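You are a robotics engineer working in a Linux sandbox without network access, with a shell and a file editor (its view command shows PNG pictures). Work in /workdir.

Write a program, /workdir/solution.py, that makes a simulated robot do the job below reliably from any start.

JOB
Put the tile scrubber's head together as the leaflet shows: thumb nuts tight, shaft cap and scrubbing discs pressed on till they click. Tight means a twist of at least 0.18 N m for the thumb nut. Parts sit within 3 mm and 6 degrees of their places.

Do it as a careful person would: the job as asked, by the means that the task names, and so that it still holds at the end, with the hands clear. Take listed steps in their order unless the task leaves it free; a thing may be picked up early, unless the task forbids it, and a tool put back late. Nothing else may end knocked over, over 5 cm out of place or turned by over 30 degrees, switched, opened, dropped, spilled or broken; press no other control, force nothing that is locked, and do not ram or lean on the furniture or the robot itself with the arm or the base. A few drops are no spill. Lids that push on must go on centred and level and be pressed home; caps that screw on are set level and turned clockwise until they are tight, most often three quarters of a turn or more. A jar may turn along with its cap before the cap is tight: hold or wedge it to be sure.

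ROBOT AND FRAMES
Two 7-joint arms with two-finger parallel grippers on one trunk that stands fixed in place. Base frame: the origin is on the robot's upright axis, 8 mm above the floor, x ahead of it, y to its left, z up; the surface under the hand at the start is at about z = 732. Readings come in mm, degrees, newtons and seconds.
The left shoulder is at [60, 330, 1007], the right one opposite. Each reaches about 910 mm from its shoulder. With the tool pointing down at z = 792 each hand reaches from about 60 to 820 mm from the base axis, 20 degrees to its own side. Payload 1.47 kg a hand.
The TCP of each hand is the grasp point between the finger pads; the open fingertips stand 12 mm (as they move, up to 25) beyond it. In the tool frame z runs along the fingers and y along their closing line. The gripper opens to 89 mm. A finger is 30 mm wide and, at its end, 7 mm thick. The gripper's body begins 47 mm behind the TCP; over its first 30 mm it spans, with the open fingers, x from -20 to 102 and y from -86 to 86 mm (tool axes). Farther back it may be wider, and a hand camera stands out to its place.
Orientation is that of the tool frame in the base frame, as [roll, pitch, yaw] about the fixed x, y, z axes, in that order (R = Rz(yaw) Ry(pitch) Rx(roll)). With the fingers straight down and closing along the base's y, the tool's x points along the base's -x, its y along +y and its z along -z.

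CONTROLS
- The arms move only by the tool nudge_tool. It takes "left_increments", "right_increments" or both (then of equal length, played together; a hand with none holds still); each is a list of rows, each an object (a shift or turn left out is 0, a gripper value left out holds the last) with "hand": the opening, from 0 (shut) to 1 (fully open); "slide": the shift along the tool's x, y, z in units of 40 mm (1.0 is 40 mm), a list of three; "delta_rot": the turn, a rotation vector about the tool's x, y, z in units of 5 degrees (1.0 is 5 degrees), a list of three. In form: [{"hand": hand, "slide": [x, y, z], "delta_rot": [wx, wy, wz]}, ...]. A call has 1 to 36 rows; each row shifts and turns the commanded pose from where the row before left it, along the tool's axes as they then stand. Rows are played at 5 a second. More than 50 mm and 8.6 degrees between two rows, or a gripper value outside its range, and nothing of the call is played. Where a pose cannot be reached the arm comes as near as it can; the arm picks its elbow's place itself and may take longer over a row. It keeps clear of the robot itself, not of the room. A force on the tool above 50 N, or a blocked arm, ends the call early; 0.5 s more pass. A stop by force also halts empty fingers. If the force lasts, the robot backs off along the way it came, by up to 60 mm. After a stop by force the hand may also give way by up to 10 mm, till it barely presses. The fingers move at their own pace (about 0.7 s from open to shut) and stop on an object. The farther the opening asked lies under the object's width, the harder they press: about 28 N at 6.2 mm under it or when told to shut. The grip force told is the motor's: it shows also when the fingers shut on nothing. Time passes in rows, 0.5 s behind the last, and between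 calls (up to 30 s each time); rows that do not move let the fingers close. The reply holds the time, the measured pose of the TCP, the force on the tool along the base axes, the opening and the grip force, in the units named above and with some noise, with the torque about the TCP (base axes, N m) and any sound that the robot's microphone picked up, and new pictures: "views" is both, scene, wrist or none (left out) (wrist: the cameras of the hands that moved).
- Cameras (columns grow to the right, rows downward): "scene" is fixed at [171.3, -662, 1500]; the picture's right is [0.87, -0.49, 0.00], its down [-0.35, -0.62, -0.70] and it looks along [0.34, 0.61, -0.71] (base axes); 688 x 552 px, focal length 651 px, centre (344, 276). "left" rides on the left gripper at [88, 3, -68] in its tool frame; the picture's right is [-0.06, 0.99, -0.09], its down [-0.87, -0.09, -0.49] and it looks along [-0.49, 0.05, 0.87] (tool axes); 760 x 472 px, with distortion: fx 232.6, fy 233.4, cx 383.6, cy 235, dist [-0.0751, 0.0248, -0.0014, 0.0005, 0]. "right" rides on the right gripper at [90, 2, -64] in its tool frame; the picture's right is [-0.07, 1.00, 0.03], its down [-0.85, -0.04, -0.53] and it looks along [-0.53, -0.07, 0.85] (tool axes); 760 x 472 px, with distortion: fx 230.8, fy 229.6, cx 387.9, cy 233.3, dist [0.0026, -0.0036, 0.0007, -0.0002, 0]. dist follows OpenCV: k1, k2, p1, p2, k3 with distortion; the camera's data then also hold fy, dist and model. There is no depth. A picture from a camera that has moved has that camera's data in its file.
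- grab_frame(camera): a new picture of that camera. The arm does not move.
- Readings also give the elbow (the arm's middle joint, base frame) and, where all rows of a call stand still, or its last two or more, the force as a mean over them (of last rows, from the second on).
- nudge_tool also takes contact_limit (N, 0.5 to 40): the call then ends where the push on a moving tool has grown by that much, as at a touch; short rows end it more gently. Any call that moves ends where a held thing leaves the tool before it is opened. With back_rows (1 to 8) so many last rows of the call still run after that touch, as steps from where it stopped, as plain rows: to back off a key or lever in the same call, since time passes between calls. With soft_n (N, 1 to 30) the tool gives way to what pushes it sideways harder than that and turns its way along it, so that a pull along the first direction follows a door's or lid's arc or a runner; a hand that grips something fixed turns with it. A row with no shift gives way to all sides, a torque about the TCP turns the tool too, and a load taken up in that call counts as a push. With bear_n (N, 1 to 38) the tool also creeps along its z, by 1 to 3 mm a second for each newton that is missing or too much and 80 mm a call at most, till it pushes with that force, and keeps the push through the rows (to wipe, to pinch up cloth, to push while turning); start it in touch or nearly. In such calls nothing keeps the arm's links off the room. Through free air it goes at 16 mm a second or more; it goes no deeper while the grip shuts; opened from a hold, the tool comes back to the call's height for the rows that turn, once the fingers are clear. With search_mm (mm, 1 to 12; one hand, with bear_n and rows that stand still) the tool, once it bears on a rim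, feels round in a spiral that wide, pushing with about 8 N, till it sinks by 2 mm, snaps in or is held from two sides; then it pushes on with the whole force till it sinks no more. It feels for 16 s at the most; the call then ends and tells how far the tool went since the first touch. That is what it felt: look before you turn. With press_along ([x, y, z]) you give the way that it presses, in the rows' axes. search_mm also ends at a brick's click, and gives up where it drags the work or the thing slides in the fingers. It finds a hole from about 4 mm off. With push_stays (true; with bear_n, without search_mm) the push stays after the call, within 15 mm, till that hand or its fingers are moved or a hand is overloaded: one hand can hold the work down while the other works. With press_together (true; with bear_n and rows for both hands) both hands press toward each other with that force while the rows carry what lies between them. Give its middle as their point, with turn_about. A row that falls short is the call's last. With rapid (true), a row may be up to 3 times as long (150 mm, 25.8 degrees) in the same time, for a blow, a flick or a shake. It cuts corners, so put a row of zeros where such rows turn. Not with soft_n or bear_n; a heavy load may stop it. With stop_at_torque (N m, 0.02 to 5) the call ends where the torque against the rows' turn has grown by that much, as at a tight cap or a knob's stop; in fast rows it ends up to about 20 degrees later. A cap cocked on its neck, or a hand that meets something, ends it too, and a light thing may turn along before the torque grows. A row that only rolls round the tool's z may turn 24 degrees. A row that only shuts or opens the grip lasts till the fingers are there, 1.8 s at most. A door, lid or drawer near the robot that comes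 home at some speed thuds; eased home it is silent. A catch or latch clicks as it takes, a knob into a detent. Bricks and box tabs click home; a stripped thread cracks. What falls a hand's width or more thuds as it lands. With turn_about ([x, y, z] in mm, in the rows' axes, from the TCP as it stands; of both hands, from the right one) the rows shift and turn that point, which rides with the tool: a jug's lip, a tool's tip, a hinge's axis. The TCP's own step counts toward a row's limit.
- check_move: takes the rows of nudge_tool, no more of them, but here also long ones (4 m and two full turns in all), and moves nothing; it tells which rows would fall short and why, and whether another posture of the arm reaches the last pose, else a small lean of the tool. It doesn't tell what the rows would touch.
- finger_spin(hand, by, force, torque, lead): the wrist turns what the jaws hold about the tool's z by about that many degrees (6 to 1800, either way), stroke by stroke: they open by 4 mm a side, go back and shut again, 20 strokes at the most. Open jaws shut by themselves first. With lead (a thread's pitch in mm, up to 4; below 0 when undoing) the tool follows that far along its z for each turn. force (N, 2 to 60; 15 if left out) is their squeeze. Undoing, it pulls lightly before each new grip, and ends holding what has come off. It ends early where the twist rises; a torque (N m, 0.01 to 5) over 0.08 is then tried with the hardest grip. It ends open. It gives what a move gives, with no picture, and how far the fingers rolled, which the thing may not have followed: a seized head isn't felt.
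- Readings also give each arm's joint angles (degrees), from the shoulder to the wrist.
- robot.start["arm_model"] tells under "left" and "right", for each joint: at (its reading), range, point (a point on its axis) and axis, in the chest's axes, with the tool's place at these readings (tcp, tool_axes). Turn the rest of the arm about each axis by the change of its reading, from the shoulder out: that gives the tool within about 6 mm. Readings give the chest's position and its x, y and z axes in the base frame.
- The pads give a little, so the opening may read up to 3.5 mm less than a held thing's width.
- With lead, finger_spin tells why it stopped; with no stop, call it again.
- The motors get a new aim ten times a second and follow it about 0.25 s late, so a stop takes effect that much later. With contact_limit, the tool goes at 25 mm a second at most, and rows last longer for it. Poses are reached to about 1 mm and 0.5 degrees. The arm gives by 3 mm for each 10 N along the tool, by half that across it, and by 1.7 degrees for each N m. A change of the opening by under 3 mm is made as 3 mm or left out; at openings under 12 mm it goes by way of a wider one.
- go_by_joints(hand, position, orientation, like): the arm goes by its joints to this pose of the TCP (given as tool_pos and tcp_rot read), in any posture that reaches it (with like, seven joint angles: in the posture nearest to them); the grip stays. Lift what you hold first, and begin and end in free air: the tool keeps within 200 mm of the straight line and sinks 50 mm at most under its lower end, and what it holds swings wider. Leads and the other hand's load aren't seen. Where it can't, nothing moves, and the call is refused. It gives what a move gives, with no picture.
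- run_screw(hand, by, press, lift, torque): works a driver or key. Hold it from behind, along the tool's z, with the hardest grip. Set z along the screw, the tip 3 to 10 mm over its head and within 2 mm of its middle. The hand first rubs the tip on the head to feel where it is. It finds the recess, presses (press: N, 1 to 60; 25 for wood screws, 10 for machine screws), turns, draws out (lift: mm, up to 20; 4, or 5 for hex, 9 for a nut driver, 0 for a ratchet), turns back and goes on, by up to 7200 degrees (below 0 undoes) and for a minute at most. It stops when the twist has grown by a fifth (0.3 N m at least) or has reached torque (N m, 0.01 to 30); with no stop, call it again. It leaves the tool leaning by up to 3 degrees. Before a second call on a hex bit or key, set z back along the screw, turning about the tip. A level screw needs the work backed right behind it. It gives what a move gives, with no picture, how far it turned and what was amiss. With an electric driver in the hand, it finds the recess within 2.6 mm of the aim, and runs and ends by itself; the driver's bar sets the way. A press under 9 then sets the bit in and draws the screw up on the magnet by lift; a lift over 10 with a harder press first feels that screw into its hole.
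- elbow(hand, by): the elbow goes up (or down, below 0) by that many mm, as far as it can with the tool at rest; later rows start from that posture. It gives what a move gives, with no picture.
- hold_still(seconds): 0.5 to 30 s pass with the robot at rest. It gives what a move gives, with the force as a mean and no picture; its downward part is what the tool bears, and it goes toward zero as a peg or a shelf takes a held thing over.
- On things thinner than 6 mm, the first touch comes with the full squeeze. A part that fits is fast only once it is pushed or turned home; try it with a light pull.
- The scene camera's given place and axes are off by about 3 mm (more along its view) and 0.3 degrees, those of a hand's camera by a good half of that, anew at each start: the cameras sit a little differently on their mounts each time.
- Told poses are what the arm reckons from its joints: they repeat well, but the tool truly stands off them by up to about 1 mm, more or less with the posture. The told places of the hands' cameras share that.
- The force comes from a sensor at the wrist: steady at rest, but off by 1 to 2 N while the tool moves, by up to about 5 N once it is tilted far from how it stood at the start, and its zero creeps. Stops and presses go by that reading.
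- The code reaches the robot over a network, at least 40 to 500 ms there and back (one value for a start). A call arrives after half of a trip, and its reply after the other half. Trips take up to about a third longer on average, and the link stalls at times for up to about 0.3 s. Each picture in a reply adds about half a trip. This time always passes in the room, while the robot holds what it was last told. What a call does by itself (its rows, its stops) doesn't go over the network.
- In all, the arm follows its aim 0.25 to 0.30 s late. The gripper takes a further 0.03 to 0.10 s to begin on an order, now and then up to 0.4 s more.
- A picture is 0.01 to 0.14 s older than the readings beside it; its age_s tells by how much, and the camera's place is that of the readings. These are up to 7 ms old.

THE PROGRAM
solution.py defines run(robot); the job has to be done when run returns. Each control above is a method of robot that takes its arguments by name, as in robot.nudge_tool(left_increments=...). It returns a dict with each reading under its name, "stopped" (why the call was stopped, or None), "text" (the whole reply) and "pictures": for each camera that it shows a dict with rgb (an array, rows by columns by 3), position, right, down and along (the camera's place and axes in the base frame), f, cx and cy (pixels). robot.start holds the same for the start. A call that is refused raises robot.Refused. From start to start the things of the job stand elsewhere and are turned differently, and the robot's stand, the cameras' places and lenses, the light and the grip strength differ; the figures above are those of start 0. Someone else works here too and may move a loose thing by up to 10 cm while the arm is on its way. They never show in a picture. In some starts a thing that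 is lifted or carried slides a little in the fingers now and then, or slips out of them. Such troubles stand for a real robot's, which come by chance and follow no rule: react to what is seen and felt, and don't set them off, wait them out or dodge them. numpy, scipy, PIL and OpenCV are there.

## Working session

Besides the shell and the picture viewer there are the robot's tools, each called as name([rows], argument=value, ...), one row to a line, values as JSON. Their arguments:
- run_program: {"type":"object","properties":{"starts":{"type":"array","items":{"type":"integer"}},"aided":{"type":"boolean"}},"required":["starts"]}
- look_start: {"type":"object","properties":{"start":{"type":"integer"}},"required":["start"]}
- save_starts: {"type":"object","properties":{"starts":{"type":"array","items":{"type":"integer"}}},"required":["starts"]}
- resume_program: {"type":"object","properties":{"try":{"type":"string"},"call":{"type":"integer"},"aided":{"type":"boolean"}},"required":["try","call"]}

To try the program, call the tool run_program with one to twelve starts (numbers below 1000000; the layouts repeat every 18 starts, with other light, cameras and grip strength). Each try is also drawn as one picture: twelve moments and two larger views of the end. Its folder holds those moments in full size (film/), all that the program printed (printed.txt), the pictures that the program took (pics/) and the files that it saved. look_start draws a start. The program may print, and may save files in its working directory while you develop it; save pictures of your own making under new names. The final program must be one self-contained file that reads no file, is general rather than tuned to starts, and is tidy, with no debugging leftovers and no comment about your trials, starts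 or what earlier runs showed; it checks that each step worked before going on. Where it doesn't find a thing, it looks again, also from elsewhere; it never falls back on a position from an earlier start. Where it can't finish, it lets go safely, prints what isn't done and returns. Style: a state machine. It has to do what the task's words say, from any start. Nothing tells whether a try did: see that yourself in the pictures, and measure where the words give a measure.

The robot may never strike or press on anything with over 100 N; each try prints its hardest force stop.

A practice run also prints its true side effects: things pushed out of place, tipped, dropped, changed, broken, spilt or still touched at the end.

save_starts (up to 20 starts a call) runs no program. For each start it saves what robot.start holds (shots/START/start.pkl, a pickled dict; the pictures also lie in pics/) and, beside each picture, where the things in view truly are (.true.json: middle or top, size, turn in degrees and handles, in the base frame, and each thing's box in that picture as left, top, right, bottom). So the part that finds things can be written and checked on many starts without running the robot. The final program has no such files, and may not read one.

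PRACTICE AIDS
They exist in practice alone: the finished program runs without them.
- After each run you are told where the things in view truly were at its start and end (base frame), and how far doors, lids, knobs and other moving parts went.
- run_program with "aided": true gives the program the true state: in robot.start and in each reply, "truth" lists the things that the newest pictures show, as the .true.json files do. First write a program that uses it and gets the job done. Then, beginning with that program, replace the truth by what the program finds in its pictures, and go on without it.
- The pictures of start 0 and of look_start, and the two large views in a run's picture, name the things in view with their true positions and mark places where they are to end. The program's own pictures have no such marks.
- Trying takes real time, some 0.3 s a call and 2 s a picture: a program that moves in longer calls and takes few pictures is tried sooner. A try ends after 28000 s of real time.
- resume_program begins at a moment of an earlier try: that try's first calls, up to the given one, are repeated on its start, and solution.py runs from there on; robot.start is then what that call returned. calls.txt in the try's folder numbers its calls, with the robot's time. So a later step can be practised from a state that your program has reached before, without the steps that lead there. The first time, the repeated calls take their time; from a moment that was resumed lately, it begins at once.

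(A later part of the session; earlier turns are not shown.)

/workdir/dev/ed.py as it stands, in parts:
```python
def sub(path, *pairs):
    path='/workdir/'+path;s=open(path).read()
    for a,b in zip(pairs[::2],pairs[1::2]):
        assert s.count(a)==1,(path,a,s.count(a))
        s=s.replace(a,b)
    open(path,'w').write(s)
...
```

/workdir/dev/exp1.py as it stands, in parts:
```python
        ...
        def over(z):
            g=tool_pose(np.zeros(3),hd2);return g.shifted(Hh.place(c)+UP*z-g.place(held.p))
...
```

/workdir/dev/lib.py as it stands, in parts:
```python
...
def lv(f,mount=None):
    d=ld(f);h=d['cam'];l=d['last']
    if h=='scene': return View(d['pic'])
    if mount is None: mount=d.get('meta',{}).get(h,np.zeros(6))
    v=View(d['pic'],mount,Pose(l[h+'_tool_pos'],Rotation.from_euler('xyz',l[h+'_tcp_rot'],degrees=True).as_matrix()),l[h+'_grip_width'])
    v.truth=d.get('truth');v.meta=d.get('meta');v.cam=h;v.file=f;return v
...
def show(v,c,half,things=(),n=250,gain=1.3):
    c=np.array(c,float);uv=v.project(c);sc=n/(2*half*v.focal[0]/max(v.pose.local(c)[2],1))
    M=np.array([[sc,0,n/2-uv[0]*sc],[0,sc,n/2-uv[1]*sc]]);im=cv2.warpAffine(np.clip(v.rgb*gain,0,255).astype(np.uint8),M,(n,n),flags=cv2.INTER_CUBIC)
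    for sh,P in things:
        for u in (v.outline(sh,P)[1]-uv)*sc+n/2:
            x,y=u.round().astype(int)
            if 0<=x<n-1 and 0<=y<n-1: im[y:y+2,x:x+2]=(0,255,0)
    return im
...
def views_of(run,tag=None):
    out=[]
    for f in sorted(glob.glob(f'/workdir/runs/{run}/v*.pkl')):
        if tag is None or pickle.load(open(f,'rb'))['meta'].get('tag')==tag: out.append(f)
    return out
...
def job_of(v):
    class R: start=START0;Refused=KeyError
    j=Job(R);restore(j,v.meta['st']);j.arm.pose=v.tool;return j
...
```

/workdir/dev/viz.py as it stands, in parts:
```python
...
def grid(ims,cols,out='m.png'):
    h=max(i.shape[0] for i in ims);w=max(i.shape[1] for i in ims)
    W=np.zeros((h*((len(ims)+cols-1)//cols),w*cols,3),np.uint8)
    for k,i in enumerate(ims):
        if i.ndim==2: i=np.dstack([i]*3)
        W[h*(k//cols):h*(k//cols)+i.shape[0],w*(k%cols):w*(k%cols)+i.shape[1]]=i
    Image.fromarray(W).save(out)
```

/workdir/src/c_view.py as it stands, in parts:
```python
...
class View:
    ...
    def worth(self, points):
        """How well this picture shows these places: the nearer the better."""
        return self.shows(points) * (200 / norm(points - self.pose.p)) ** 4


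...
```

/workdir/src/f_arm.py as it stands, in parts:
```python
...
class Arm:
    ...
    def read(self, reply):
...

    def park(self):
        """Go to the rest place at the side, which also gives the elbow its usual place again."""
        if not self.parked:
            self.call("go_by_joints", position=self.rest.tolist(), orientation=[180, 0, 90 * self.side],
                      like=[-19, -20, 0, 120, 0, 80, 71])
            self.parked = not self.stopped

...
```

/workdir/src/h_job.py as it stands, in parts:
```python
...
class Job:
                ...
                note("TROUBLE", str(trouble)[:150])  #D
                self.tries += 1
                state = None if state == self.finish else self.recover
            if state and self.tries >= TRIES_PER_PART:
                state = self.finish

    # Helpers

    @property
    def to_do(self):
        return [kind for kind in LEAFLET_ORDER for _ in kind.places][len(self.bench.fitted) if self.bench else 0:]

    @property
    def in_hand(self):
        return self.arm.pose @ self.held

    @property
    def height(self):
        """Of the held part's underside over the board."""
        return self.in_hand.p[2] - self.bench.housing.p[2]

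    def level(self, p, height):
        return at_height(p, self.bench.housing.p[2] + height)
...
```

```bash
cd /workdir && cat src/e_scene.py src/g_plan.py
```

```text
# ---------------------------------------------------------------------------------------------
# The bench: the housing in its stops, the board under it and the parts round it
# ---------------------------------------------------------------------------------------------

BOARD_MIDDLE, BOARD_HALF_SIZE, BOARD_THICKNESS = np.array([-15.5, 0.0]), np.array([159.5, 390.5]), 12.0
MAT_CORNERS = [np.append(BOARD_MIDDLE + way * (BOARD_HALF_SIZE - 2), 0)
               for way in ((1, 1), (1, -1), (-1, -1), (-1, 1))]
MAT = Shape([(np.linspace(a, b, 60), np.tile(unit(b - a), (60, 1)))
             for a, b in zip(MAT_CORNERS, np.roll(MAT_CORNERS, 1, 0))], period=360)
LABEL = np.array(list(itertools.product((-165, -157), (-52, 52), [0])))
FIXTURE = [(0, 0, 86, 0, 54), (0, 0, 68, 0, 71), (97, 0, 19, 0, 38), (120, 0, 20, 0, 38)] + [
    (x, side * y, radius, 0, 25) for x, y, radius in ((102, 24, 12), (-41, 84, 8)) for side in (1, -1)]
FIXTURE_IN_DETAIL = [(0, 0, 83, 0, FLOOR_HEIGHT), *FIXTURE[2:], *HOUSING.smooth,
                     *((x, y, 3.3, 0, RIM_HEIGHT) for x, y, _ in circle(RIM_RADIUS - 1.5, 0, count=90)[0])]
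LANDMARKS = [*map(rims, FIXTURE), *(circle(5, 0, corner)[0] for corner in MAT_CORNERS), LABEL]

SEARCH_MARGIN = 70.0
UPRIGHT, LEANING, TIPPED = (0,), (0, 16, 25, 38), (0, 16, 25, 38, 52, 66, 80, 90, 104, 130, 160, 180)
SEARCH_PASSES = ((21, (COVER, DISC, GEAR), UPRIGHT), (21, (DISC, GEAR), LEANING),
                 (7, (PINION, BUSH, NUT, CAP), UPRIGHT), (7, (PINION, BUSH, NUT, CAP), TIPPED),
                 (21, (DISC, GEAR), TIPPED))
GONE, FAIR_FIT, GOOD_FIT, SURE_FIT = 0.18, 0.33, 0.46, 0.52


def attitudes(shape, tilts, spin):
    """Ways in which a shape may lie, with bearings counted from spin."""
    for tilt in tilts:
        count = max(1, 4 * int(np.ceil(5 * np.sin(np.radians(tilt)) - 0.01)))
        for angle in spin + np.arange(count) * 360 / count:
            yield from spun(shape, Pose(np.zeros(3), turn(tilt * toward(angle))), 1 if shape is COVER.shape else 3)


def best_views(views, p, count=4):
    worth = [float(view.worth(p)) for view in views]
    return [views[k] for k in np.argsort(worth)[::-1][:count] if worth[k] > max(0.1, 0.25 * max(worth))]


def colour_matches(part, views):
    """Whether the part's warmth, and its brightness against the pictures', suit its kind."""
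    values = []
    for view in views:
        body = part.middle + 0.8 * (part.hull - part.middle)
        tones = view.tones[(view.footprint([body]) & view.clear) > 0]
        if len(tones):
            red, green, blue = np.percentile(tones, 70, axis=0)
            values.append((red / blue, green / np.median(view.tones[::8, ::8, 1])))
    warmth, brightness = np.mean(values, 0) if values else (0, 0)
    return {"brass": warmth > 1.27, "black": warmth < 1.27 and brightness < 1.15,
            "pale": warmth < 1.27 and brightness > 0.75}[part.kind.colour]


def measure(kind, guesses, views, free):
    """The part that fits best. Its score is high only if its outline shows on all sides."""
    pose, share = best_fit(kind.shape, guesses, views, free)
    part, weakest = Part(kind, pose), []
    for view in views:
        _, uv, normals = view.outline(kind.shape, pose)
        if len(uv) > 12:
            offsets, weights = view.nearest_edges(uv, normals, 2)
            sides = bearing((uv - view.project(part.middle)).T) // 60
            hits = weights * np.exp(-(offsets / 1.5) ** 2)
            weakest.append(np.mean(sorted(hits[sides == side].mean() for side in set(sides))[:2]))
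    in_sight = min(1, 2 * np.mean([view.sees(part.hull) for view in views] or 0))
    part.score = float(in_sight * np.cbrt(share * np.mean(weakest) ** 2)) if weakest else 0.0
    return part


def gap_to(obstacles, points):
    """The least gap between the points and the obstacles; a gap in height counts threefold."""
    aside = level_distance(points[..., None, :], obstacles) - obstacles[:, 2]
    return np.maximum(aside, 3 * (points[..., 2:] - obstacles[:, 3])).min((-1, -2))


def disc_of_offsets(radius, step):
    steps = np.arange(-(radius // step), radius // step + 1) * step
    offsets = ground_grid(steps, steps, 0).reshape(-1, 3)
    return offsets[norm(offsets) <= radius]


def best_of(kind, found, views, free):
    """The part that fits best, from pairs of a rough score and a pose."""
    guesses = [pose for _, pose in sorted(found, key=lambda f: -f[0])[:16]]
    if kind is COVER:
        guesses = spun(kind.shape, best_fit(kind.shape, guesses, views, free)[0], 24)
    return measure(kind, guesses, views, free)


class Bench:
    def __init__(self, housing):
        self.housing = self.board = housing
        self.loose, self.fitted, self.left_from = [], [], []

    def beyond_board(self, points):
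        """Level distance from the board, below zero on it."""
        beyond = np.abs(self.board.local(points)[..., :2] - BOARD_MIDDLE) - BOARD_HALF_SIZE
        return np.maximum(beyond[..., 0], beyond[..., 1])

    def ground(self, points, margin=0.0):
        return self.housing.p[2] - BOARD_THICKNESS * (self.beyond_board(points) > margin)

    def supports(self, part):
        hull = part.hull
        obstacles = self.obstacles()
        rests = min(hull[:, 2] - self.ground(hull, 3)) < 4 or gap_to(obstacles, hull) < 12
        return rests and min(hull[:, 2] - self.ground(hull, -5)) > -7 and gap_to(obstacles, part.middle[None]) > 0

    def vacant(self, p, radius):
        return all(level_distance(p, part.middle) > max(radius, part.kind.shape.radius) for part in self.loose)

    def missing(self, kind):
        return len(kind.places) - sum(part.kind is kind for part in self.loose + self.fitted)

    def cells(self, step, margin):
        half = BOARD_HALF_SIZE + margin
        xs, ys = (np.arange(a, b, step) for a, b in zip(BOARD_MIDDLE - half, BOARD_MIDDLE + half))
        return self.board.place(ground_grid(xs, ys, 0))

    def unexplained(self, views, size):
        """Places where edges of all directions crowd that belong to no known thing, the strongest first."""
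        known = [*map(self.housing.place, LANDMARKS), *(part.hull for part in self.loose + self.fitted)]
        cells = self.cells(2.0, SEARCH_MARGIN)
        cells[..., 2] = ndimage.gaussian_filter(self.ground(cells), 8) + min(size, 16)
        total, weight = 0.0, 0.05
        for view in views:
            free = view.clear > cv2.dilate(view.footprint(known), np.ones((5, 5), np.uint8))
            grain = sample(cv2.blur(np.dstack([view.grain, free]) * free[..., None], (3, 3)), view.project(cells))
            grain = cv2.GaussianBlur(grain, (0, 0), size / 2)
            worth = view.worth(cells)
            total += worth * (grain[..., 2] - norm(grain[..., :2]))
            weight += worth * (grain[..., 3] + 0.1)
        crowd = total / weight
        peaks = (crowd == ndimage.maximum_filter(crowd, size + 2)) & (crowd > 0.09)
        return cells[peaks][np.argsort(-crowd[peaks])]

    def identify(self, kind, near, views, tilts):
        """The best fit of this kind lying on the ground near this place, tilted by about one of tilts."""
        shape, views = KNURLED_NUT if kind is NUT else kind.shape, best_views(views, near)
        offsets = disc_of_offsets(9 + shape.radius / 2, 1.5)
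        found = []
        for attitude in attitudes(shape, tilts, self.board.spin):
            pose = attitude.shifted(near - attitude.place(shape.middle))
            hull = pose.place(shape.hull[::2]) + offsets[:, None]
            shifts = offsets + np.max(self.ground(hull, -2) - hull[..., 2], 1)[:, None] * UP
            scores = sum(view.agreement(shape, pose, shifts) for view in views[:3]) + np.zeros(len(shifts))
            found.append((scores.max(), pose.shifted(shifts[np.argmax(scores)])))
        return best_of(kind, found, views, ON_GROUND if tilts == UPRIGHT else FREE)

    def identify_aloft(self, kind, near, views, tilts):
        """As identify, for a part up to 30 mm over this place: one view gives its bearing, the others its range."""
        shape, views = KNURLED_NUT if kind is NUT else kind.shape, best_views(views, near + 20 * UP)
        offsets, rough, found = disc_of_offsets(26, 1.5), [], []
        if not views:
            return Part(kind, Pose(near), 0.0)
        first = max(views, key=lambda view: view.sees(near + offsets[::7] + 8 * UP).mean() + unit(view.pose.p - near)[2])
        for attitude, rise in itertools.product(attitudes(shape, tilts, self.board.spin), (0, 12, 24)):
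            pose = attitude.shifted(near + rise * UP - at_height(attitude.place(shape.middle),
                                                                 attitude.place(shape.hull)[:, 2].min()))
            scores = first.agreement(shape, pose, offsets)
            rough.append((scores.max(), pose.shifted(offsets[np.argmax(scores)])))
        for _, pose in sorted(rough, key=lambda f: -f[0])[:60]:
            shifts = np.arange(-9, 10)[:, None] * unit(pose.place(shape.middle) - first.pose.p)
            scores = sum(view.agreement(shape, pose, shifts) for view in views)
            found.append((scores.max(), pose.shifted(shifts[np.argmax(scores)])))
        return best_of(kind, found, views, FREE)

    def hunt(self, kind, near, views):
        """Look for a missing part on top of the housing and of other things, from this place outward."""
        obstacles, tiles, fits = self.obstacles(), [], []
        deck = NUT.seat if any(part.kind is COVER for part in self.fitted) else FLOOR_HEIGHT
        for offset in sorted(disc_of_offsets(175, 35), key=norm):
            tile = at_height(near + offset, self.housing.p[2] + 2)
            if level_distance(tile, self.housing.p) < RIM_RADIUS + 18:
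                tiles.append(tile + deck * UP)
            elif norm(offset) < 110 and np.min(level_distance(tile, obstacles) - obstacles[:, 2]) < 20:
                tiles.append(tile)
        for tilts, tile in itertools.product(((0, 7, 12), LEANING[1:], TIPPED[len(LEANING):]), tiles):
            if self.missing(kind) and (kind is not COVER or tilts[0] < 30):
                fits.append(self.identify_aloft(kind, tile, views, tilts))
                self.admit(fits[-1:], views, SURE_FIT, aloft=True)
        note("hunted", len(fits), *[(round(f.score, 2), round(f.pose.tilt), self.housing.local(f.middle).round()) for f in sorted(fits, key=lambda f: -f.score)[:4]])  #D
        self.admit(fits, views, FAIR_FIT, aloft=True)

    def search(self, views, passes=SEARCH_PASSES):
        """Add to the loose parts those missing ones that the views show."""
        for size, kinds, tilts in passes:
            if not any(map(self.missing, kinds)):
                continue
            doubtful = []
            count = sum(map(self.missing, LEAFLET_ORDER)) + (10 if tilts == UPRIGHT else 3)
            for near in self.unexplained(views, size)[:count]:
                fits = [self.identify(kind, near, views, tilts) for kind in kinds
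                        if self.missing(kind) and self.vacant(near, 0)]
                self.admit(fits, views, GOOD_FIT)
                doubtful += fits
            if tilts == TIPPED:
                self.admit(doubtful, views, FAIR_FIT)

    def admit(self, parts, views, least, aloft=False):
        for part in sorted(parts, key=lambda part: -part.score):
            apart = aloft or self.vacant(part.middle, part.kind.shape.radius)
            if (part.score > least and self.missing(part.kind) and apart and self.supports(part)
                    and colour_matches(part, best_views(views, part.middle))):
                self.loose.append(part)

    def refresh(self, view, near):
        """Follow the loose parts round this place, and look for those that have gone."""
        for part in list(self.loose):
            if level_distance(part.middle, near) < 150 and view.sees(part.hull).mean() > 0.7:
                score = measure(part.kind, scattered(part.pose, 2), [view], ON_GROUND).score
                if score < (FAIR_FIT if self.stands_on_board(part) else GONE):
                    note("gone", part.kind.name, self.housing.local(part.middle), score)  #D
                    self.loose.remove(part)
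                    self.left_from.append(part.middle)
        if any(level_distance(p, near) < 150 for p in self.left_from):
            self.search([view], [step for step in SEARCH_PASSES if step[2] == UPRIGHT])

    def stands_on_board(self, part):
        return part.pose.tilt < 7 and abs(part.pose.p[2] - self.housing.p[2]) < 4

    def follow_housing(self, view):
        """Measure the housing again, with what is fitted to it: it has some play in its stops."""
        edges, smooth, rough = [(HOUSING.points, HOUSING.tangents)], list(HOUSING.smooth), []
        for part in self.fitted:
            shape, (x, y, z) = part.kind.shape, self.housing.local(part.pose.p)
            smooth += list(shape.smooth + [x, y, 0, z, z])
            rough += list(shape.solids + [x, y, 0, z, z])
            if shape.period:
                edges += [circle(radius, z + top, np.array([x, y, 0])) for _, _, radius, _, top in shape.smooth]
            else:
                edges.append((shape.points + [x, y, z], shape.tangents))
        guesses = [pose @ standing(np.zeros(3), spin) for pose in scattered(self.housing, 2) for spin in (0, 2.5, -2.5)]
        housing, share = best_fit(Shape(edges, smooth, rough, HOUSING.period), guesses, [view], ON_GROUND)
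        note("housing", share, housing.p - self.housing.p, housing.spin - self.housing.spin)  #D
        if share > FAIR_FIT:
            self.move_housing(housing)

    def move_housing(self, pose):
        for part in self.fitted:
            part.pose = pose @ self.housing.inverse() @ part.pose
        self.housing = pose

    def obstacles(self, apart_from=()):
        """Upright cylinders (x, y, radius, top) that the hand has to keep clear of."""
        found = [(*self.housing.place([x, y, 0])[:2], radius, self.housing.p[2] + top)
                 for x, y, radius, _, top in FIXTURE_IN_DETAIL]
        for part in self.loose + self.fitted:
            for solid in part.kind.shape.solids if part not in apart_from else []:
                hull = part.pose.place(rims(solid))
                middle = hull.mean(0)
                found.append((*middle[:2], level_distance(hull, middle).max(), hull[:, 2].max()))
        return np.array(found)

    def blockers(self):
        """The housing and what is fitted to it, as a shape in the base frame."""
        fixed = self.obstacles(apart_from=self.loose)
        return Shape(RIM_EDGES, rough=np.insert(fixed, 3, self.housing.p[2], axis=1))


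# ---------------------------------------------------------------------------------------------
# Planning: where the hand fits
# ---------------------------------------------------------------------------------------------

TRAVEL_HEIGHT = 140.0
LEAFLET_FOOT, LEAFLET_SLOPE = 165.0, 0.4
PITCH_RANGE = (-20.0, 62.0)
IMPOSSIBLE = 1000.0
CAMERA = np.array([90.0, 0.0, -70.0])
HEADINGS = np.arange(0, 360, 15.0)


def hand_points(opening):
    """Points on the fingers, the camera and the wrist, in the tool's frame."""
    profile = [(0, 0), (0, 7), (17, 12.5), (33, 12.5), (44, 29), (55, 45), (75, 45)]
    fingers = [(x, side * (opening / 2 + out), tip_reach(opening) - back)
               for back, out in profile for x in np.linspace(-15, 15, 5) for side in (1, -1)]
    body = list(itertools.product((-20, 40, 70, 90, 108), (-22, 0, 22), (-50, -95)))
    return np.vstack([fingers, body, *(circle(55, z, count=12)[0] for z in (-130, -200, -300))])


def reach_cost(arm, tool):
    stretch = arm.stretch(tool)
    to_other_hand = level_distance(tool.place([0, 0, -100]), arm.rest * [1, -1, 1])
    if stretch > FULL_STRETCH or stretch < 115 or to_other_hand < 240:
        return IMPOSSIBLE
    return max(0, stretch - 600, (230 - stretch) / 3) / 20 + stretch / 1000


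def hand_cost(bench, obstacles, arm, tool, opening):
    """How awkward the hand is here: for its reach, its wrist, the things round it and the leaflet behind."""
    points = tool.place(hand_points(opening))
    behind, _, height = bench.board.local(points).T
    over_ground = np.minimum(np.maximum(bench.beyond_board(points), 3 * height), 3 * (height + BOARD_THICKNESS))
    gap = min(gap_to(obstacles, points), over_ground.min())
    trespass = max(0, np.max(behind - LEAFLET_FOOT - LEAFLET_SLOPE * height))
    wrist = abs(arm.wrist_angle(tool))
    if gap < 0.5 or wrist > 166:
        return IMPOSSIBLE
    return reach_cost(arm, tool) + 12 / min(gap, 12) + (trespass / 8) ** 2 + max(0, wrist - 100) / 100


@dataclass
class Grasp:
    tool: Pose      # in the part's frame
    width: float
    opening: float
    pitch: float    # of the hand, when the part is upright
    square: bool    # the grip in which the part can be fitted


def grasps_of(part, square):
    """Grasps with their costs: only the square ones, or all in which the pads meet one cylinder alone."""
    kind, hull = part.kind, part.kind.shape.hull
    if square:
        height = kind.tip_height + tip_reach(kind.width)
        for heading, (play, cost) in itertools.product(HEADINGS, ((16, 0), (8, 1))):
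            yield cost, Grasp(tool_pose(UP * height, heading), kind.width, kind.width + play, 0.0, True)
        return
    downhill = bearing(part.pose.R[2]) if part.pose.tilt > 7 else 0
    pitches = (0, -20, 15, 30, 45, 60, 70, 80, 90, 100, 110, -45, -70, -90, -120, 135, 148, 160)
    for heading, pitch in itertools.product(HEADINGS + downhill, pitches):
        hand = pitched(np.zeros(3), heading, pitch)
        across, along = (part.pose.R @ hand.R)[2, 1:]
        if along > -0.46 or abs(across) > 0.42:
            continue
        askew = abs(pitch - np.clip(pitch, *PITCH_RANGE))
        cost = abs(pitch) / 60 + 3 * (1 + along) + 5 * abs(across) + min((askew / 14) ** 2, 12 + askew / 30)
        for (_, _, radius, foot, top), aside, depth in itertools.product(
                kind.shape.solids, (0, 4, -4, 7, -7, 10, -10), (8, 5, 3, 1.5)):
            tip = tip_reach(2 * radius)
            tool = hand.shifted(UP * (foot + top) / 2 - hand.place([aside, 0, tip - depth]))
            x, y, z = tool.local(hull).T
            if radius < 35 and not np.any((np.abs(x) < 16) & (np.abs(y) > radius + 0.5) & (z < tip + 1)):
                for play in (12, 6):
                    yield (cost + (aside / 7) ** 2 + 6 / depth + 12 / play,
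                           Grasp(tool, 2 * radius, 2 * radius + play, pitch, False))
    if abs(part.pose.tilt - 90) < 25 and kind.shape.radius < 20:
        length = kind.shape.height
        for swing, side, aside, past in itertools.product((0, 20, -20), (1, -1), (0, 6, -6, 11, -11), (3, -2)):
            along = -toward(downhill + swing)
            hand = Pose(kind.shape.middle, np.array([np.cross(side * UP, along), side * UP, along]).T)
            tool = Pose(hand.place([aside, 0, past - tip_reach(length)]), hand.R)
            yield 22 + (aside / 7) ** 2 - past / 3, Grasp(tool, length, length + 8, 0.0, False)


def ranked_grasps(bench, arms, part, square):
    """Possible pairs of arm and grasp, the best first."""
    obstacles, options = bench.obstacles(apart_from=[part]), []
    obstacles = obstacles[level_distance(obstacles, part.middle) - obstacles[:, 2] < 130]
    for (cost, grasp), arm in itertools.product(grasps_of(part, square), arms):
        tool = part.pose @ grasp.tool
        hidden = gap_to(obstacles, np.linspace(part.middle, tool.place(CAMERA), 40)[:20]) < 0
        options.append((cost + 2 * hidden + hand_cost(bench, obstacles, arm, tool, grasp.opening), arm, grasp))
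    note("grasp costs", np.sort([o[0] for o in options])[:3])  #D
    return [option[1:] for option in sorted(options, key=lambda o: o[0]) if option[0] < IMPOSSIBLE]


def carry_cost(bench, arm, *places):
    return sum(reach_cost(arm, tool_pose(at_height(p, bench.housing.p[2] + 105), 0)) for p in places)


def ranked_set_downs(bench, arms, arm, part, grasp, place):
    """Poses of the hand that stand its part on a free spot from where an arm can take it to its place."""
    obstacles, radius = bench.obstacles(), part.kind.shape.radius
    spots = bench.cells(20, -min(radius + 35, 70)).reshape(-1, 3)
    room = gap_to(obstacles + [0, 0, 0, 100], spots[:, None]) - radius
    costs = np.where(room > 3, 120 / np.clip(room, 3, 70), IMPOSSIBLE) + level_distance(spots, part.middle) / 300
    costs += [carry_cost(bench, arm, spot) + min(carry_cost(bench, a, spot, place) for a in arms) for spot in spots]
    middle = grasp.tool.local(part.kind.shape.middle)
    lowest = np.vstack([grasp.tool.local(part.kind.shape.hull), hand_points(grasp.width) + UP])
    options = []
    pitches = {np.clip(grasp.pitch, PITCH_RANGE[0] - more, PITCH_RANGE[1] + more) for more in (0, 13)}
    for k, heading, pitch in itertools.product(np.argsort(costs)[:20], HEADINGS, pitches):
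        hand = pitched(np.zeros(3), heading, pitch)
        tool = hand.shifted(spots[k] - at_height(hand.place(middle), hand.place(lowest)[:, 2].min()))
        straight_wrist = abs(grasp.pitch) * abs(abs(arm.wrist_angle(tool)) - 70) / 3000
        options.append((costs[k] + straight_wrist + max(abs(grasp.pitch - pitch), 15) / 4 + abs(pitch) / 20
                        + hand_cost(bench, obstacles, arm, tool.shifted(3 * UP), grasp.opening), tool))
    note("set down costs", np.sort([o[0] for o in options])[:3])  #D
    return [tool for cost, tool in sorted(options, key=lambda o: o[0]) if cost < IMPOSSIBLE]


def next_pairing(bench, arms, parts, places):
    """The part to take next and its place, such that few parts have to change hands."""
    def cost(pair):
        part, place = pair
        return min(8, *(carry_cost(bench, arm, part.middle, place) for arm in arms)) - part.score

    plans = [list(zip(parts, order)) for order in itertools.permutations(places)]
    return min(min(plans, key=lambda plan: sum(map(cost, plan))), key=cost)


def route(bench, arm, goal):
    """Up, across and down. Near the leaflet the hand draws back before it turns."""
    ends = [arm.within_reach(Pose(at_height(pose.p, max(pose.p[2], bench.housing.p[2] + TRAVEL_HEIGHT)), pose.R))
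            for pose in (arm.aim, goal)]
    turning = norm(turn_vector(goal.R @ arm.aim.R.T)) > 20
    back = [pose.shifted(min(0, 90 - bench.board.local(pose.p)[0]) * bench.board.R[:, 0]) for pose in ends if turning]
    poses = [arm.aim]
    for pose in (ends[0], *back, ends[1], goal):
        if norm(pose.p - poses[-1].p) > 2 or norm(turn_vector(pose.R @ poses[-1].R.T)) > 1:
            poses.append(pose)
    return poses[1:] or [goal]


def low_route(bench, arm, goal, load):
    """The way for a hand that carries these points: it climbs only as far as the things in its way require."""
    points = np.vstack([hand_points(arm.opening), load])
    track = arm.way([Pose(at_height(pose.p, arm.aim.p[2]), pose.R) for pose in route(bench, arm, goal)], stride=22)
    obstacles = np.vstack([bench.obstacles(), [0, 0, np.inf, bench.housing.p[2] + 8]])
    lifts = []
    for pose in track:
        placed = pose.place(points)
        near = level_distance(placed[:, None], obstacles) < obstacles[:, 2] + 10
        lifts.append(max(0, np.max((obstacles[:, 3] + 8 - placed[:, 2:])[near])))
    lifts = np.maximum.accumulate([*lifts, goal.p[2] - arm.aim.p[2]])[1:]
    lifts = [np.max(lifts[k:] - 20 * np.arange(len(lifts) - k)) for k in range(len(lifts))]
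    return [arm.within_reach(pose.shifted(lift * UP)) for pose, lift in zip(track, lifts)] + [goal]
```

```bash
cd /workdir && cat dev/mk dev/spy.py dev/xdrop.py dev/lib.py dev/t2.py dev/t3.py dev/lg dev/ed.py dev/viz.py; ls runs | tail -20; nproc; df -h . | tail -1
```

```text
#!/bin/bash
# mk            -> dev build;  mk final -> clean build;  mk STATEFILE -> dev build resuming from that state
cd /workdir
if [ "$1" = final ]; then cat src/*.py | grep -v '#D$' > solution.py
else
  cat src/*.py dev/spy.py > solution.py
  [ -n "$EXTRA" ] && cat $EXTRA >> solution.py
  if [ -n "$1" ]; then
    python3 - "$1" <<'P'
import sys
s=open('solution.py').read()
s=s.replace("        state = self.locate\n","        state = restore(self, pickle.loads(%r))\n"%open(sys.argv[1],'rb').read())
open('solution.py','w').write(s)
P
  fi
fi
python3 -c "import solution" && wc -l solution.py


import pickle, time
class Spy:
    def __init__(s,robot):
        s.r=robot;s.start=robot.start;s.Refused=robot.Refused;s.n=0;s.truth=robot.start.get('truth');s.last=robot.start;s.f=open('log.txt','w');s.t0=time.time();s.meta={}
    def __getattr__(s,name):
        def f(**kw):
            try: r=getattr(s.r,name)(**kw)
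            except s.Refused as e:
                s.f.write(f'REFUSED {name} {e}\n');s.f.flush();raise
            s.n+=1
            if name=='grab_frame':
                s.truth=r.get('truth')
                pic=r['pictures'][kw['camera']]
                pickle.dump({'pic':{k:v for k,v in pic.items() if k!='rgb'},'png':cv2.imencode('.png',pic['rgb'])[1],'cam':kw['camera'],'truth':s.truth,'meta':dict(s.meta),'last':{k:v for k,v in s.last.items() if k not in('pictures','truth')}},open(f'v{s.n:04d}.pkl','wb'))
                s.f.write(f"{s.n} pic {kw['camera']}\n")
            elif name=='check_move': s.f.write(f"{s.n} check {r['text'][:400]!r}\n")
            else:
                s.last=r;h=kw.get('hand') or ('left' if 'left_increments' in kw else 'right')
                std=('tool_pos','tcp_rot','contact_force','wrist_torque','grip_width','finger_force','joint angles','elbow','mean force')
                ex={k:(v[:220] if k=='stopped' else v) for k,v in r.items() if v and not(k.split('_',1)[-1] in std or 'allow' in k or k.startswith('chest') or k.startswith('stopped ') or k in('t','text','pictures','truth'))}
                a={k:(len(v) if k.endswith('increments') else round(v,2) if isinstance(v,float) else v) for k,v in kw.items() if k not in('hand','position','orientation','like')}
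                a=' '.join(f"{'n' if k.endswith('ments') else k}={v}" for k,v in a.items())
                s.f.write(f"{s.n} t{r['t']} {name[:6]} {h[0]} {a} P{r[h+'_tool_pos']} R{r[h+'_tcp_rot']} F{r[h+'_contact_force']} Tz{r[h+'_wrist_torque'][2]} w{r[h+'_grip_width']} {ex or ''} |J{[int(j) for j in r[h+'_joint angles']]} T{r[h+'_wrist_torque']} g{r[h+'_finger_force']} rt{time.time()-s.t0:.0f}\n".replace(', ',','))
            s.f.flush();return r
        return f
    def note(s,*a):
        s.f.write('# '+' '.join(str(np.round(x,2)) if isinstance(x,(float,np.ndarray)) else str(x) for x in a)+'\n');s.f.flush()
SPY=[None]
np.set_printoptions(precision=2,suppress=True,linewidth=200)
def spy(robot):
    SPY[0]=Spy(robot);return SPY[0]
def note(*a):
    if SPY[0] is None: return
    SPY[0].note(*a)
    if a[0]=='STATE':
        import sys
        job=sys._getframe(1).f_locals['self'];S=SPY[0]
        S.meta={x.name:x.mount for x in job.arms};S.meta['tag']=a[1]
        P=lambda p:None if p is None else (p.p,p.R)
        Q=lambda q:None if q is None else (LEAFLET_ORDER.index(q.kind),P(q.pose),q.score)
        b=job.bench
        if b:
            st=dict(state=a[1],arm=job.arms.index(job.arm),arms=[(x.mount,x.board_level,x.parked,P(x.aim)) for x in job.arms],housing=P(b.housing),board=P(b.board),loose=[Q(q) for q in b.loose],fitted=[Q(q) for q in b.fitted],part=b.loose.index(job.part) if job.part in b.loose else Q(job.part),place=job.place,held=P(job.held),grasp=job.grasp and (P(job.grasp.tool),job.grasp.width,job.grasp.opening,job.grasp.pitch,job.grasp.square))
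            S.meta['st']=st
            pickle.dump(st,open(f's{S.n:04d}_{a[1]}.pkl','wb'))
def restore(job,st):
    P=lambda p:None if p is None else Pose(*p)
    Q=lambda q:None if q is None else Part(LEAFLET_ORDER[q[0]],P(q[1]),q[2])
    for x,(m,h,k,aim) in zip(job.arms,st['arms']): x.mount[:]=m;x.board_level=h[0][2] if isinstance(h,tuple) else h;x.parked=k;x.aim=P(aim)
    job.arm=job.arms[st['arm']];b=job.bench=Bench(P(st['housing']));b.board=P(st['board']);b.loose=[Q(q) for q in st['loose']];b.fitted=[Q(q) for q in st['fitted']]
    job.part=b.loose[st['part']] if isinstance(st['part'],int) else Q(st['part']);job.place=st['place'];job.held=P(st['held']);job.grasp=st['grasp'] and Grasp(P(st['grasp'][0]),*st['grasp'][1:])
    return getattr(job,st['state'])
def report(job):
    b=job.bench;note('FOUND',len(b.loose),'+',len(b.fitted),'missing',[k.name for k in LEAFLET_ORDER if b.missing(k)],'odd',[(p.kind.name,round(p.pose.tilt),round(p.score,2)) for p in b.loose if not b.stands_on_board(p)])
# dev: let each part fall once, near or over the housing; nuts are only set on their studs
_align=Job.align
NUT.seat=64.0
def _drop(self):
    arm,b=self.arm,self.bench
    if not hasattr(self,'rng'):
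        self.rng=np.random.default_rng(int(abs(sum(self.robot.start['left_tool_pos']))*10));self.first=self.rng.choice(FIRST);self.dropped=set()
    k=len(b.fitted)
    if k<self.first or k in self.dropped or len(self.dropped)>=MAXDROPS: return _align(self)
    self.dropped.add(k);kind=self.part.kind
    way=self.way_with_load(self.seat_pose(kind.pin_top+(25 if kind is DISC else 14),self.in_hand.spin))
    ok=[i for i,p in enumerate(way) if level_distance(p.p,b.housing.p)<100+kind.shape.radius and i>1]
    i=self.rng.choice(ok[:-2] or ok)
    rows=rows_through(arm.way(way[:i+1]));j=max(0,len(rows)-3)
    rows[j]['hand']=(arm.opening+3.5)/89
    for f in range(0,len(rows),36): arm.play(rows[f:f+36])
    arm.aim=arm.pose;arm.shift(12*UP);arm.set_opening(0)
    note('DROP',k,kind.name,b.housing.local(arm.pose.p))
    raise Trouble('test drop '+kind.name)
_drop.__name__='align'
Job.align=_drop
def screw(self):
    if self.held: self.let_go()
    return self.record
Job.screw=screw
_record=Job.record
def record(self):
    nxt=_record(self)
    return self.finish if len(self.dropped)>=MAXDROPS else nxt
Job.record=record
FIRST=(0,0,4,7,10);MAXDROPS=6
import sys,pickle,glob,json,time,os;sys.path.insert(0,'/workdir/dev')
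for f in sorted(glob.glob('/workdir/src/*.py')): exec(compile(open(f).read(),f,'exec'))
import viz
np.set_printoptions(precision=2,suppress=True,linewidth=200)
def ld(f):
    d=pickle.load(open(f,'rb'))
    if 'png' in d: d['pic']['rgb']=cv2.imdecode(d['png'],1)
    return d
def lv(f,mount=None):
    d=ld(f);h=d['cam'];l=d['last']
    if h=='scene': return View(d['pic'])
    if mount is None: mount=d.get('meta',{}).get(h,np.zeros(6))
    v=View(d['pic'],mount,Pose(l[h+'_tool_pos'],Rotation.from_euler('xyz',l[h+'_tcp_rot'],degrees=True).as_matrix()),l[h+'_grip_width'])
    v.truth=d.get('truth');v.meta=d.get('meta');v.cam=h;v.file=f;return v
KINDS={k.name.split()[-1]:k for k in LEAFLET_ORDER};SHAPES={n:k.shape for n,k in KINDS.items()}
def truth(s):
    th={}
    for c in ['scene','right','left']:
        for t in json.load(open(f'/workdir/shots/{s%18}/pics/000_{c}.true.json'))['things']: th[(t['name'],tuple(t['centre']))]=dict(t,kind=t['name'].split()[-1])
    return list(th.values())
def true_housing(s):
    h=[t for t in truth(s) if t['kind']=='housing'][0]
    return standing(at_height(np.array(h['centre'])-26.5*toward(h['yaw']+90),h['foot_top_z'][0]),h['yaw']+90)
def show(v,c,half,things=(),n=250,gain=1.3):
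    c=np.array(c,float);uv=v.project(c);sc=n/(2*half*v.focal[0]/max(v.pose.local(c)[2],1))
    M=np.array([[sc,0,n/2-uv[0]*sc],[0,sc,n/2-uv[1]*sc]]);im=cv2.warpAffine(np.clip(v.rgb*gain,0,255).astype(np.uint8),M,(n,n),flags=cv2.INTER_CUBIC)
    for sh,P in things:
        for u in (v.outline(sh,P)[1]-uv)*sc+n/2:
            x,y=u.round().astype(int)
            if 0<=x<n-1 and 0<=y<n-1: im[y:y+2,x:x+2]=(0,255,0)
    return im
def data010(s):
    cal=pickle.load(open('/workdir/dev/cal010.pkl','rb'))
    A=[]
    for f in sorted(glob.glob(f'/workdir/runs/010_start{s}/v*.pkl')):
        v=lv(f);v.remount(cal[s,v.cam][0]);A.append(v)
    return A,Pose(*cal[s,'right'][1:])
S010=(1,5,6,8,9,12,13,14,15,16,17,26)
exec(open('/workdir/dev/spy.py').read())
def views_of(run,tag=None):
    out=[]
    for f in sorted(glob.glob(f'/workdir/runs/{run}/v*.pkl')):
        if tag is None or pickle.load(open(f,'rb'))['meta'].get('tag')==tag: out.append(f)
    return out
def held_part(v):
    st=v.meta['st'];return Part(LEAFLET_ORDER[st['part'][0]],v.tool@Pose(*st['held']))
def fake_job(run,n):
    f=sorted(glob.glob(f'runs/{run}/s{n:04d}_*.pkl'))[-1];st=pickle.load(open(f,'rb'))
    class R: start=pickle.load(open('shots/0/start.pkl','rb'));Refused=KeyError
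    j=Job(R);restore(j,st);a=j.arm;a.pose=a.aim;a.joints[6]=a.side*a.wrist_angle(a.aim);a.opening=j.grasp.width
    return j
def job_of(v):
    class R: start=START0;Refused=KeyError
    j=Job(R);restore(j,v.meta['st']);j.arm.pose=v.tool;return j
START0=pickle.load(open('/workdir/shots/0/start.pkl','rb'))
exec(open('dev/lib.py').read())
LOG=[];_id=Bench.identify
def idf(*a):
    p=_id(*a);LOG.append(p);return p
Bench.identify=idf
for s in [int(a) for a in sys.argv[1:]]:
    A,H=data010(s);V=[v for v in A if v.meta['tag']=='survey']
    B=Bench(H);B.board,q=fit(MAT,H,V,(0,1,5));T=[t for t in truth(s) if t['kind'] in SHAPES];LOG.clear()
    t0=time.time();B.search(V);tt=round(time.time()-t0)
    def judge(f):
        t=min(T,key=lambda t:level_distance(t['centre'],f.middle));d=norm(t['centre']-f.middle)
        return d<5 and KINDS[t['kind']] is f.kind and abs(t['tilt']-f.pose.tilt)<12,t,d
    def txt(f): ok,t,d=judge(f);return f"{f.kind.name.split()[-1]}{f.pose.tilt:.0f}:{f.score:.2f}"+(f"@{t['tilt']},d{d:.1f}" if d<15 else '')
    good=[f for f in B.loose if judge(f)[0]]
    print(s,tt,len(good),'minup',txt(min([f for f in good if f.pose.tilt<5],key=lambda f:f.score)),'odd',*[txt(f) for f in good if f.pose.tilt>5],'WRONG',*[txt(f) for f in B.loose if f not in good],'REJ',*[txt(f) for f in LOG if f.score>.28 and B.vacant(f.middle,5) and B.supports(f) and colour_matches(f,best_views(V,f.middle))])
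    o=[]
    for tg in sorted(set(v.meta['tag'] for v in A if isinstance(v.meta['tag'],tuple))):
        W=[v for v in A if v.meta['tag']==tg]
        if len(W)==4: o.append(txt(B.identify(KINDS[tg[0]],np.array(tg[1])+[3,3,0],W,LEANING if tg[0] in('gear','disc') else TIPPED)))
    print('    close',*o)
exec(open('dev/lib.py').read())
def note(*a): print(*a)
fs=views_of('013_start12','survey');print(len(fs))
V=[lv(f) for f in fs[8:16]];j=job_of(V[0]);b=j.bench
for v in V: v.blockers=b.blockers()
b.loose=[];t=time.time();b.search(V);print(len(b.loose),time.time()-t);b.hunt(BUSH,b.housing.p,V);print(time.time()-t,b.loose[-1].middle,b.loose[-1].pose.tilt)
o=ranked_grasps(b,j.arms,b.loose[-1],False);print(time.time()-t,len(o))
#!/bin/bash
# lg run from to [width]
awk -v a=$2 -v b=$3 '{ if ($1+0>0) n=$1+0; if (n>=a && n<=b && $2!="pic" && $2!="check") print }' /workdir/runs/$1/log.txt | sed -e 's/ |J.*//' -e 's/nudge_ //' -e "s/,\?'stops so far': '[^']*'//" -e 's/{}//' -e 's/the force on the tool changed by as much[^}]*}/touch}/' -e "s/{'stopped': .stopped in/{/" -e 's/ (\(left\|right\) hand)//' -e 's/contact_limit/cl/' -e 's/R\[-\?1[78][09]\.[0-9],-\?0\.[0-9],/R[/' | cut -c1-${4:-260}
def sub(path, *pairs):
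    path='/workdir/'+path;s=open(path).read()
    for a,b in zip(pairs[::2],pairs[1::2]):
        assert s.count(a)==1,(path,a,s.count(a))
        s=s.replace(a,b)
    open(path,'w').write(s)
def cut(path,a,b,new):
    path='/workdir/'+path;s=open(path).read();i=s.index(a);j=s.index(b,i) if b else len(s);open(path,'w').write(s[:i]+new+s[j:])
import numpy as np, cv2, pickle, json
from PIL import Image
def load(f):
    if f.endswith('.pkl'): return pickle.load(open(f,'rb'))['pic']
    d=json.load(open(f[:-4]+'.json')); d={k:(np.array(v) if isinstance(v,list) else v) for k,v in d.items()}
    d['rgb']=np.array(Image.open(f).convert('RGB')); return d
def proj(p,X):
    R=np.array([p['right'],p['down'],p['along']]);c=(np.asarray(X,float)-p['position'])@R.T
    x,y=c[...,0]/c[...,2],c[...,1]/c[...,2];k1,k2,p1,p2,k3=p.get('dist',np.zeros(5));r=x*x+y*y;g=1+r*(k1+r*(k2+r*k3))
    return np.stack([p['f']*(x*g+2*p1*x*y+p2*(r+2*x*x))+p['cx'],p.get('fy',p['f'])*(y*g+p1*(r+2*y*y)+2*p2*x*y)+p['cy']],-1)
def crop(p,c,half,n=300,gain=1.0):
    c=np.array(c,float);a=c-p['position'];a/=np.linalg.norm(a)
    u=np.cross(p['down'],a);u/=np.linalg.norm(u);v=np.cross(a,u)
    t=np.linspace(half,-half,n);X=c+t[None,:,None]*u+t[:,None,None]*v
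    uv=proj(p,X).astype(np.float32)
    return np.clip(cv2.remap(p['rgb'],uv[...,0],uv[...,1],cv2.INTER_CUBIC)*gain,0,255).astype(np.uint8)
def grid(ims,cols,out='m.png'):
    h=max(i.shape[0] for i in ims);w=max(i.shape[1] for i in ims)
    W=np.zeros((h*((len(ims)+cols-1)//cols),w*cols,3),np.uint8)
    for k,i in enumerate(ims):
        if i.ndim==2: i=np.dstack([i]*3)
        W[h*(k//cols):h*(k//cols)+i.shape[0],w*(k%cols):w*(k%cols)+i.shape[1]]=i
    Image.fromarray(W).save(out)
010_start5
010_start6
010_start8
010_start9
011_start0
011_start4
012_start4
013_start0
013_start1
013_start10
013_start11
013_start12
013_start14
013_start15
013_start16
013_start2
013_start3
013_start6
013_start7
014_start14
2
/dev/vda        252G  3.9G   78G   5% /
```

```bash
cd /workdir && python3 - <<'E'
exec(open('dev/ed.py').read())
sub('src/f_arm.py','''    def park(self):
''','''    @property
    def contorted(self):
        """Whether the elbow has wandered aside or the wrist has folded over."""
        return abs(self.joints[2]) > 25 or self.joints[5] < 20

    def park(self):
''')
E
grep -ho '|J\[[^]]*\]' runs/013_start{0,2,3,7,10,11}/log.txt | tr -d '|J[]' | awk -F, '{print int($3/10)*10, int($6/10)*10}' | sort -n | uniq -c | awk '{printf "%s:%s,%s  ", $1,$2,$3}'
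cat > dev/t3.py <<'E'
exec(open('dev/lib.py').read())
def note(*a): print(*a)
fs=views_of('013_start12','survey');print(len(fs))
V=[lv(f) for f in fs[8:16]];j=job_of(V[0]);b=j.bench
c=np.array([459,-33,800.])
W=sorted(V,key=lambda v:-v.worth(c))[:4]
viz.grid([show(v,c,30) for v in W],4)
E
python3 dev/t3.py
```

```text
1:-20,50  1:-20,60  2:-10,50  2:-10,60  1:-10,70  1:-10,80  11:0,20  32:0,30  60:0,40  143:0,50  61:0,60  3:0,70  1:0,90  26:10,20  55:10,30  51:10,40  142:10,50  95:10,60  125:10,70  11:20,20  62:20,30  64:20,40  143:20,50  170:20,60  92:20,70  3:20,80  1:30,100  4:30,20  18:30,30  37:30,40  154:30,50  230:30,60  22:30,70  2:30,80  4:40,100  17:40,40  73:40,50  103:40,60  54:40,70  17:40,80  12:40,90  1:50,40  11:50,50  10:50,60  20:50,70  10:50,80  2:50,90  6:60,60  21:60,70  8:60,90  1:70,50  2:70,60  1:70,80  2:70,90  12:80,70  9:80,80  3:90,70  56
```

View /workdir/m.png

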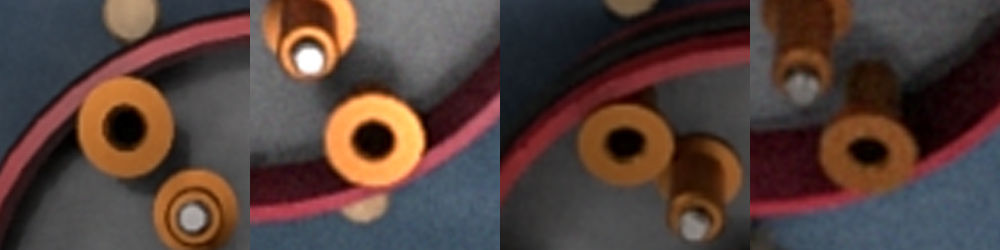

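```bash
cd /workdir && EXTRA=dev/xdrop.py dev/mk
```

```text
1636 solution.py
```

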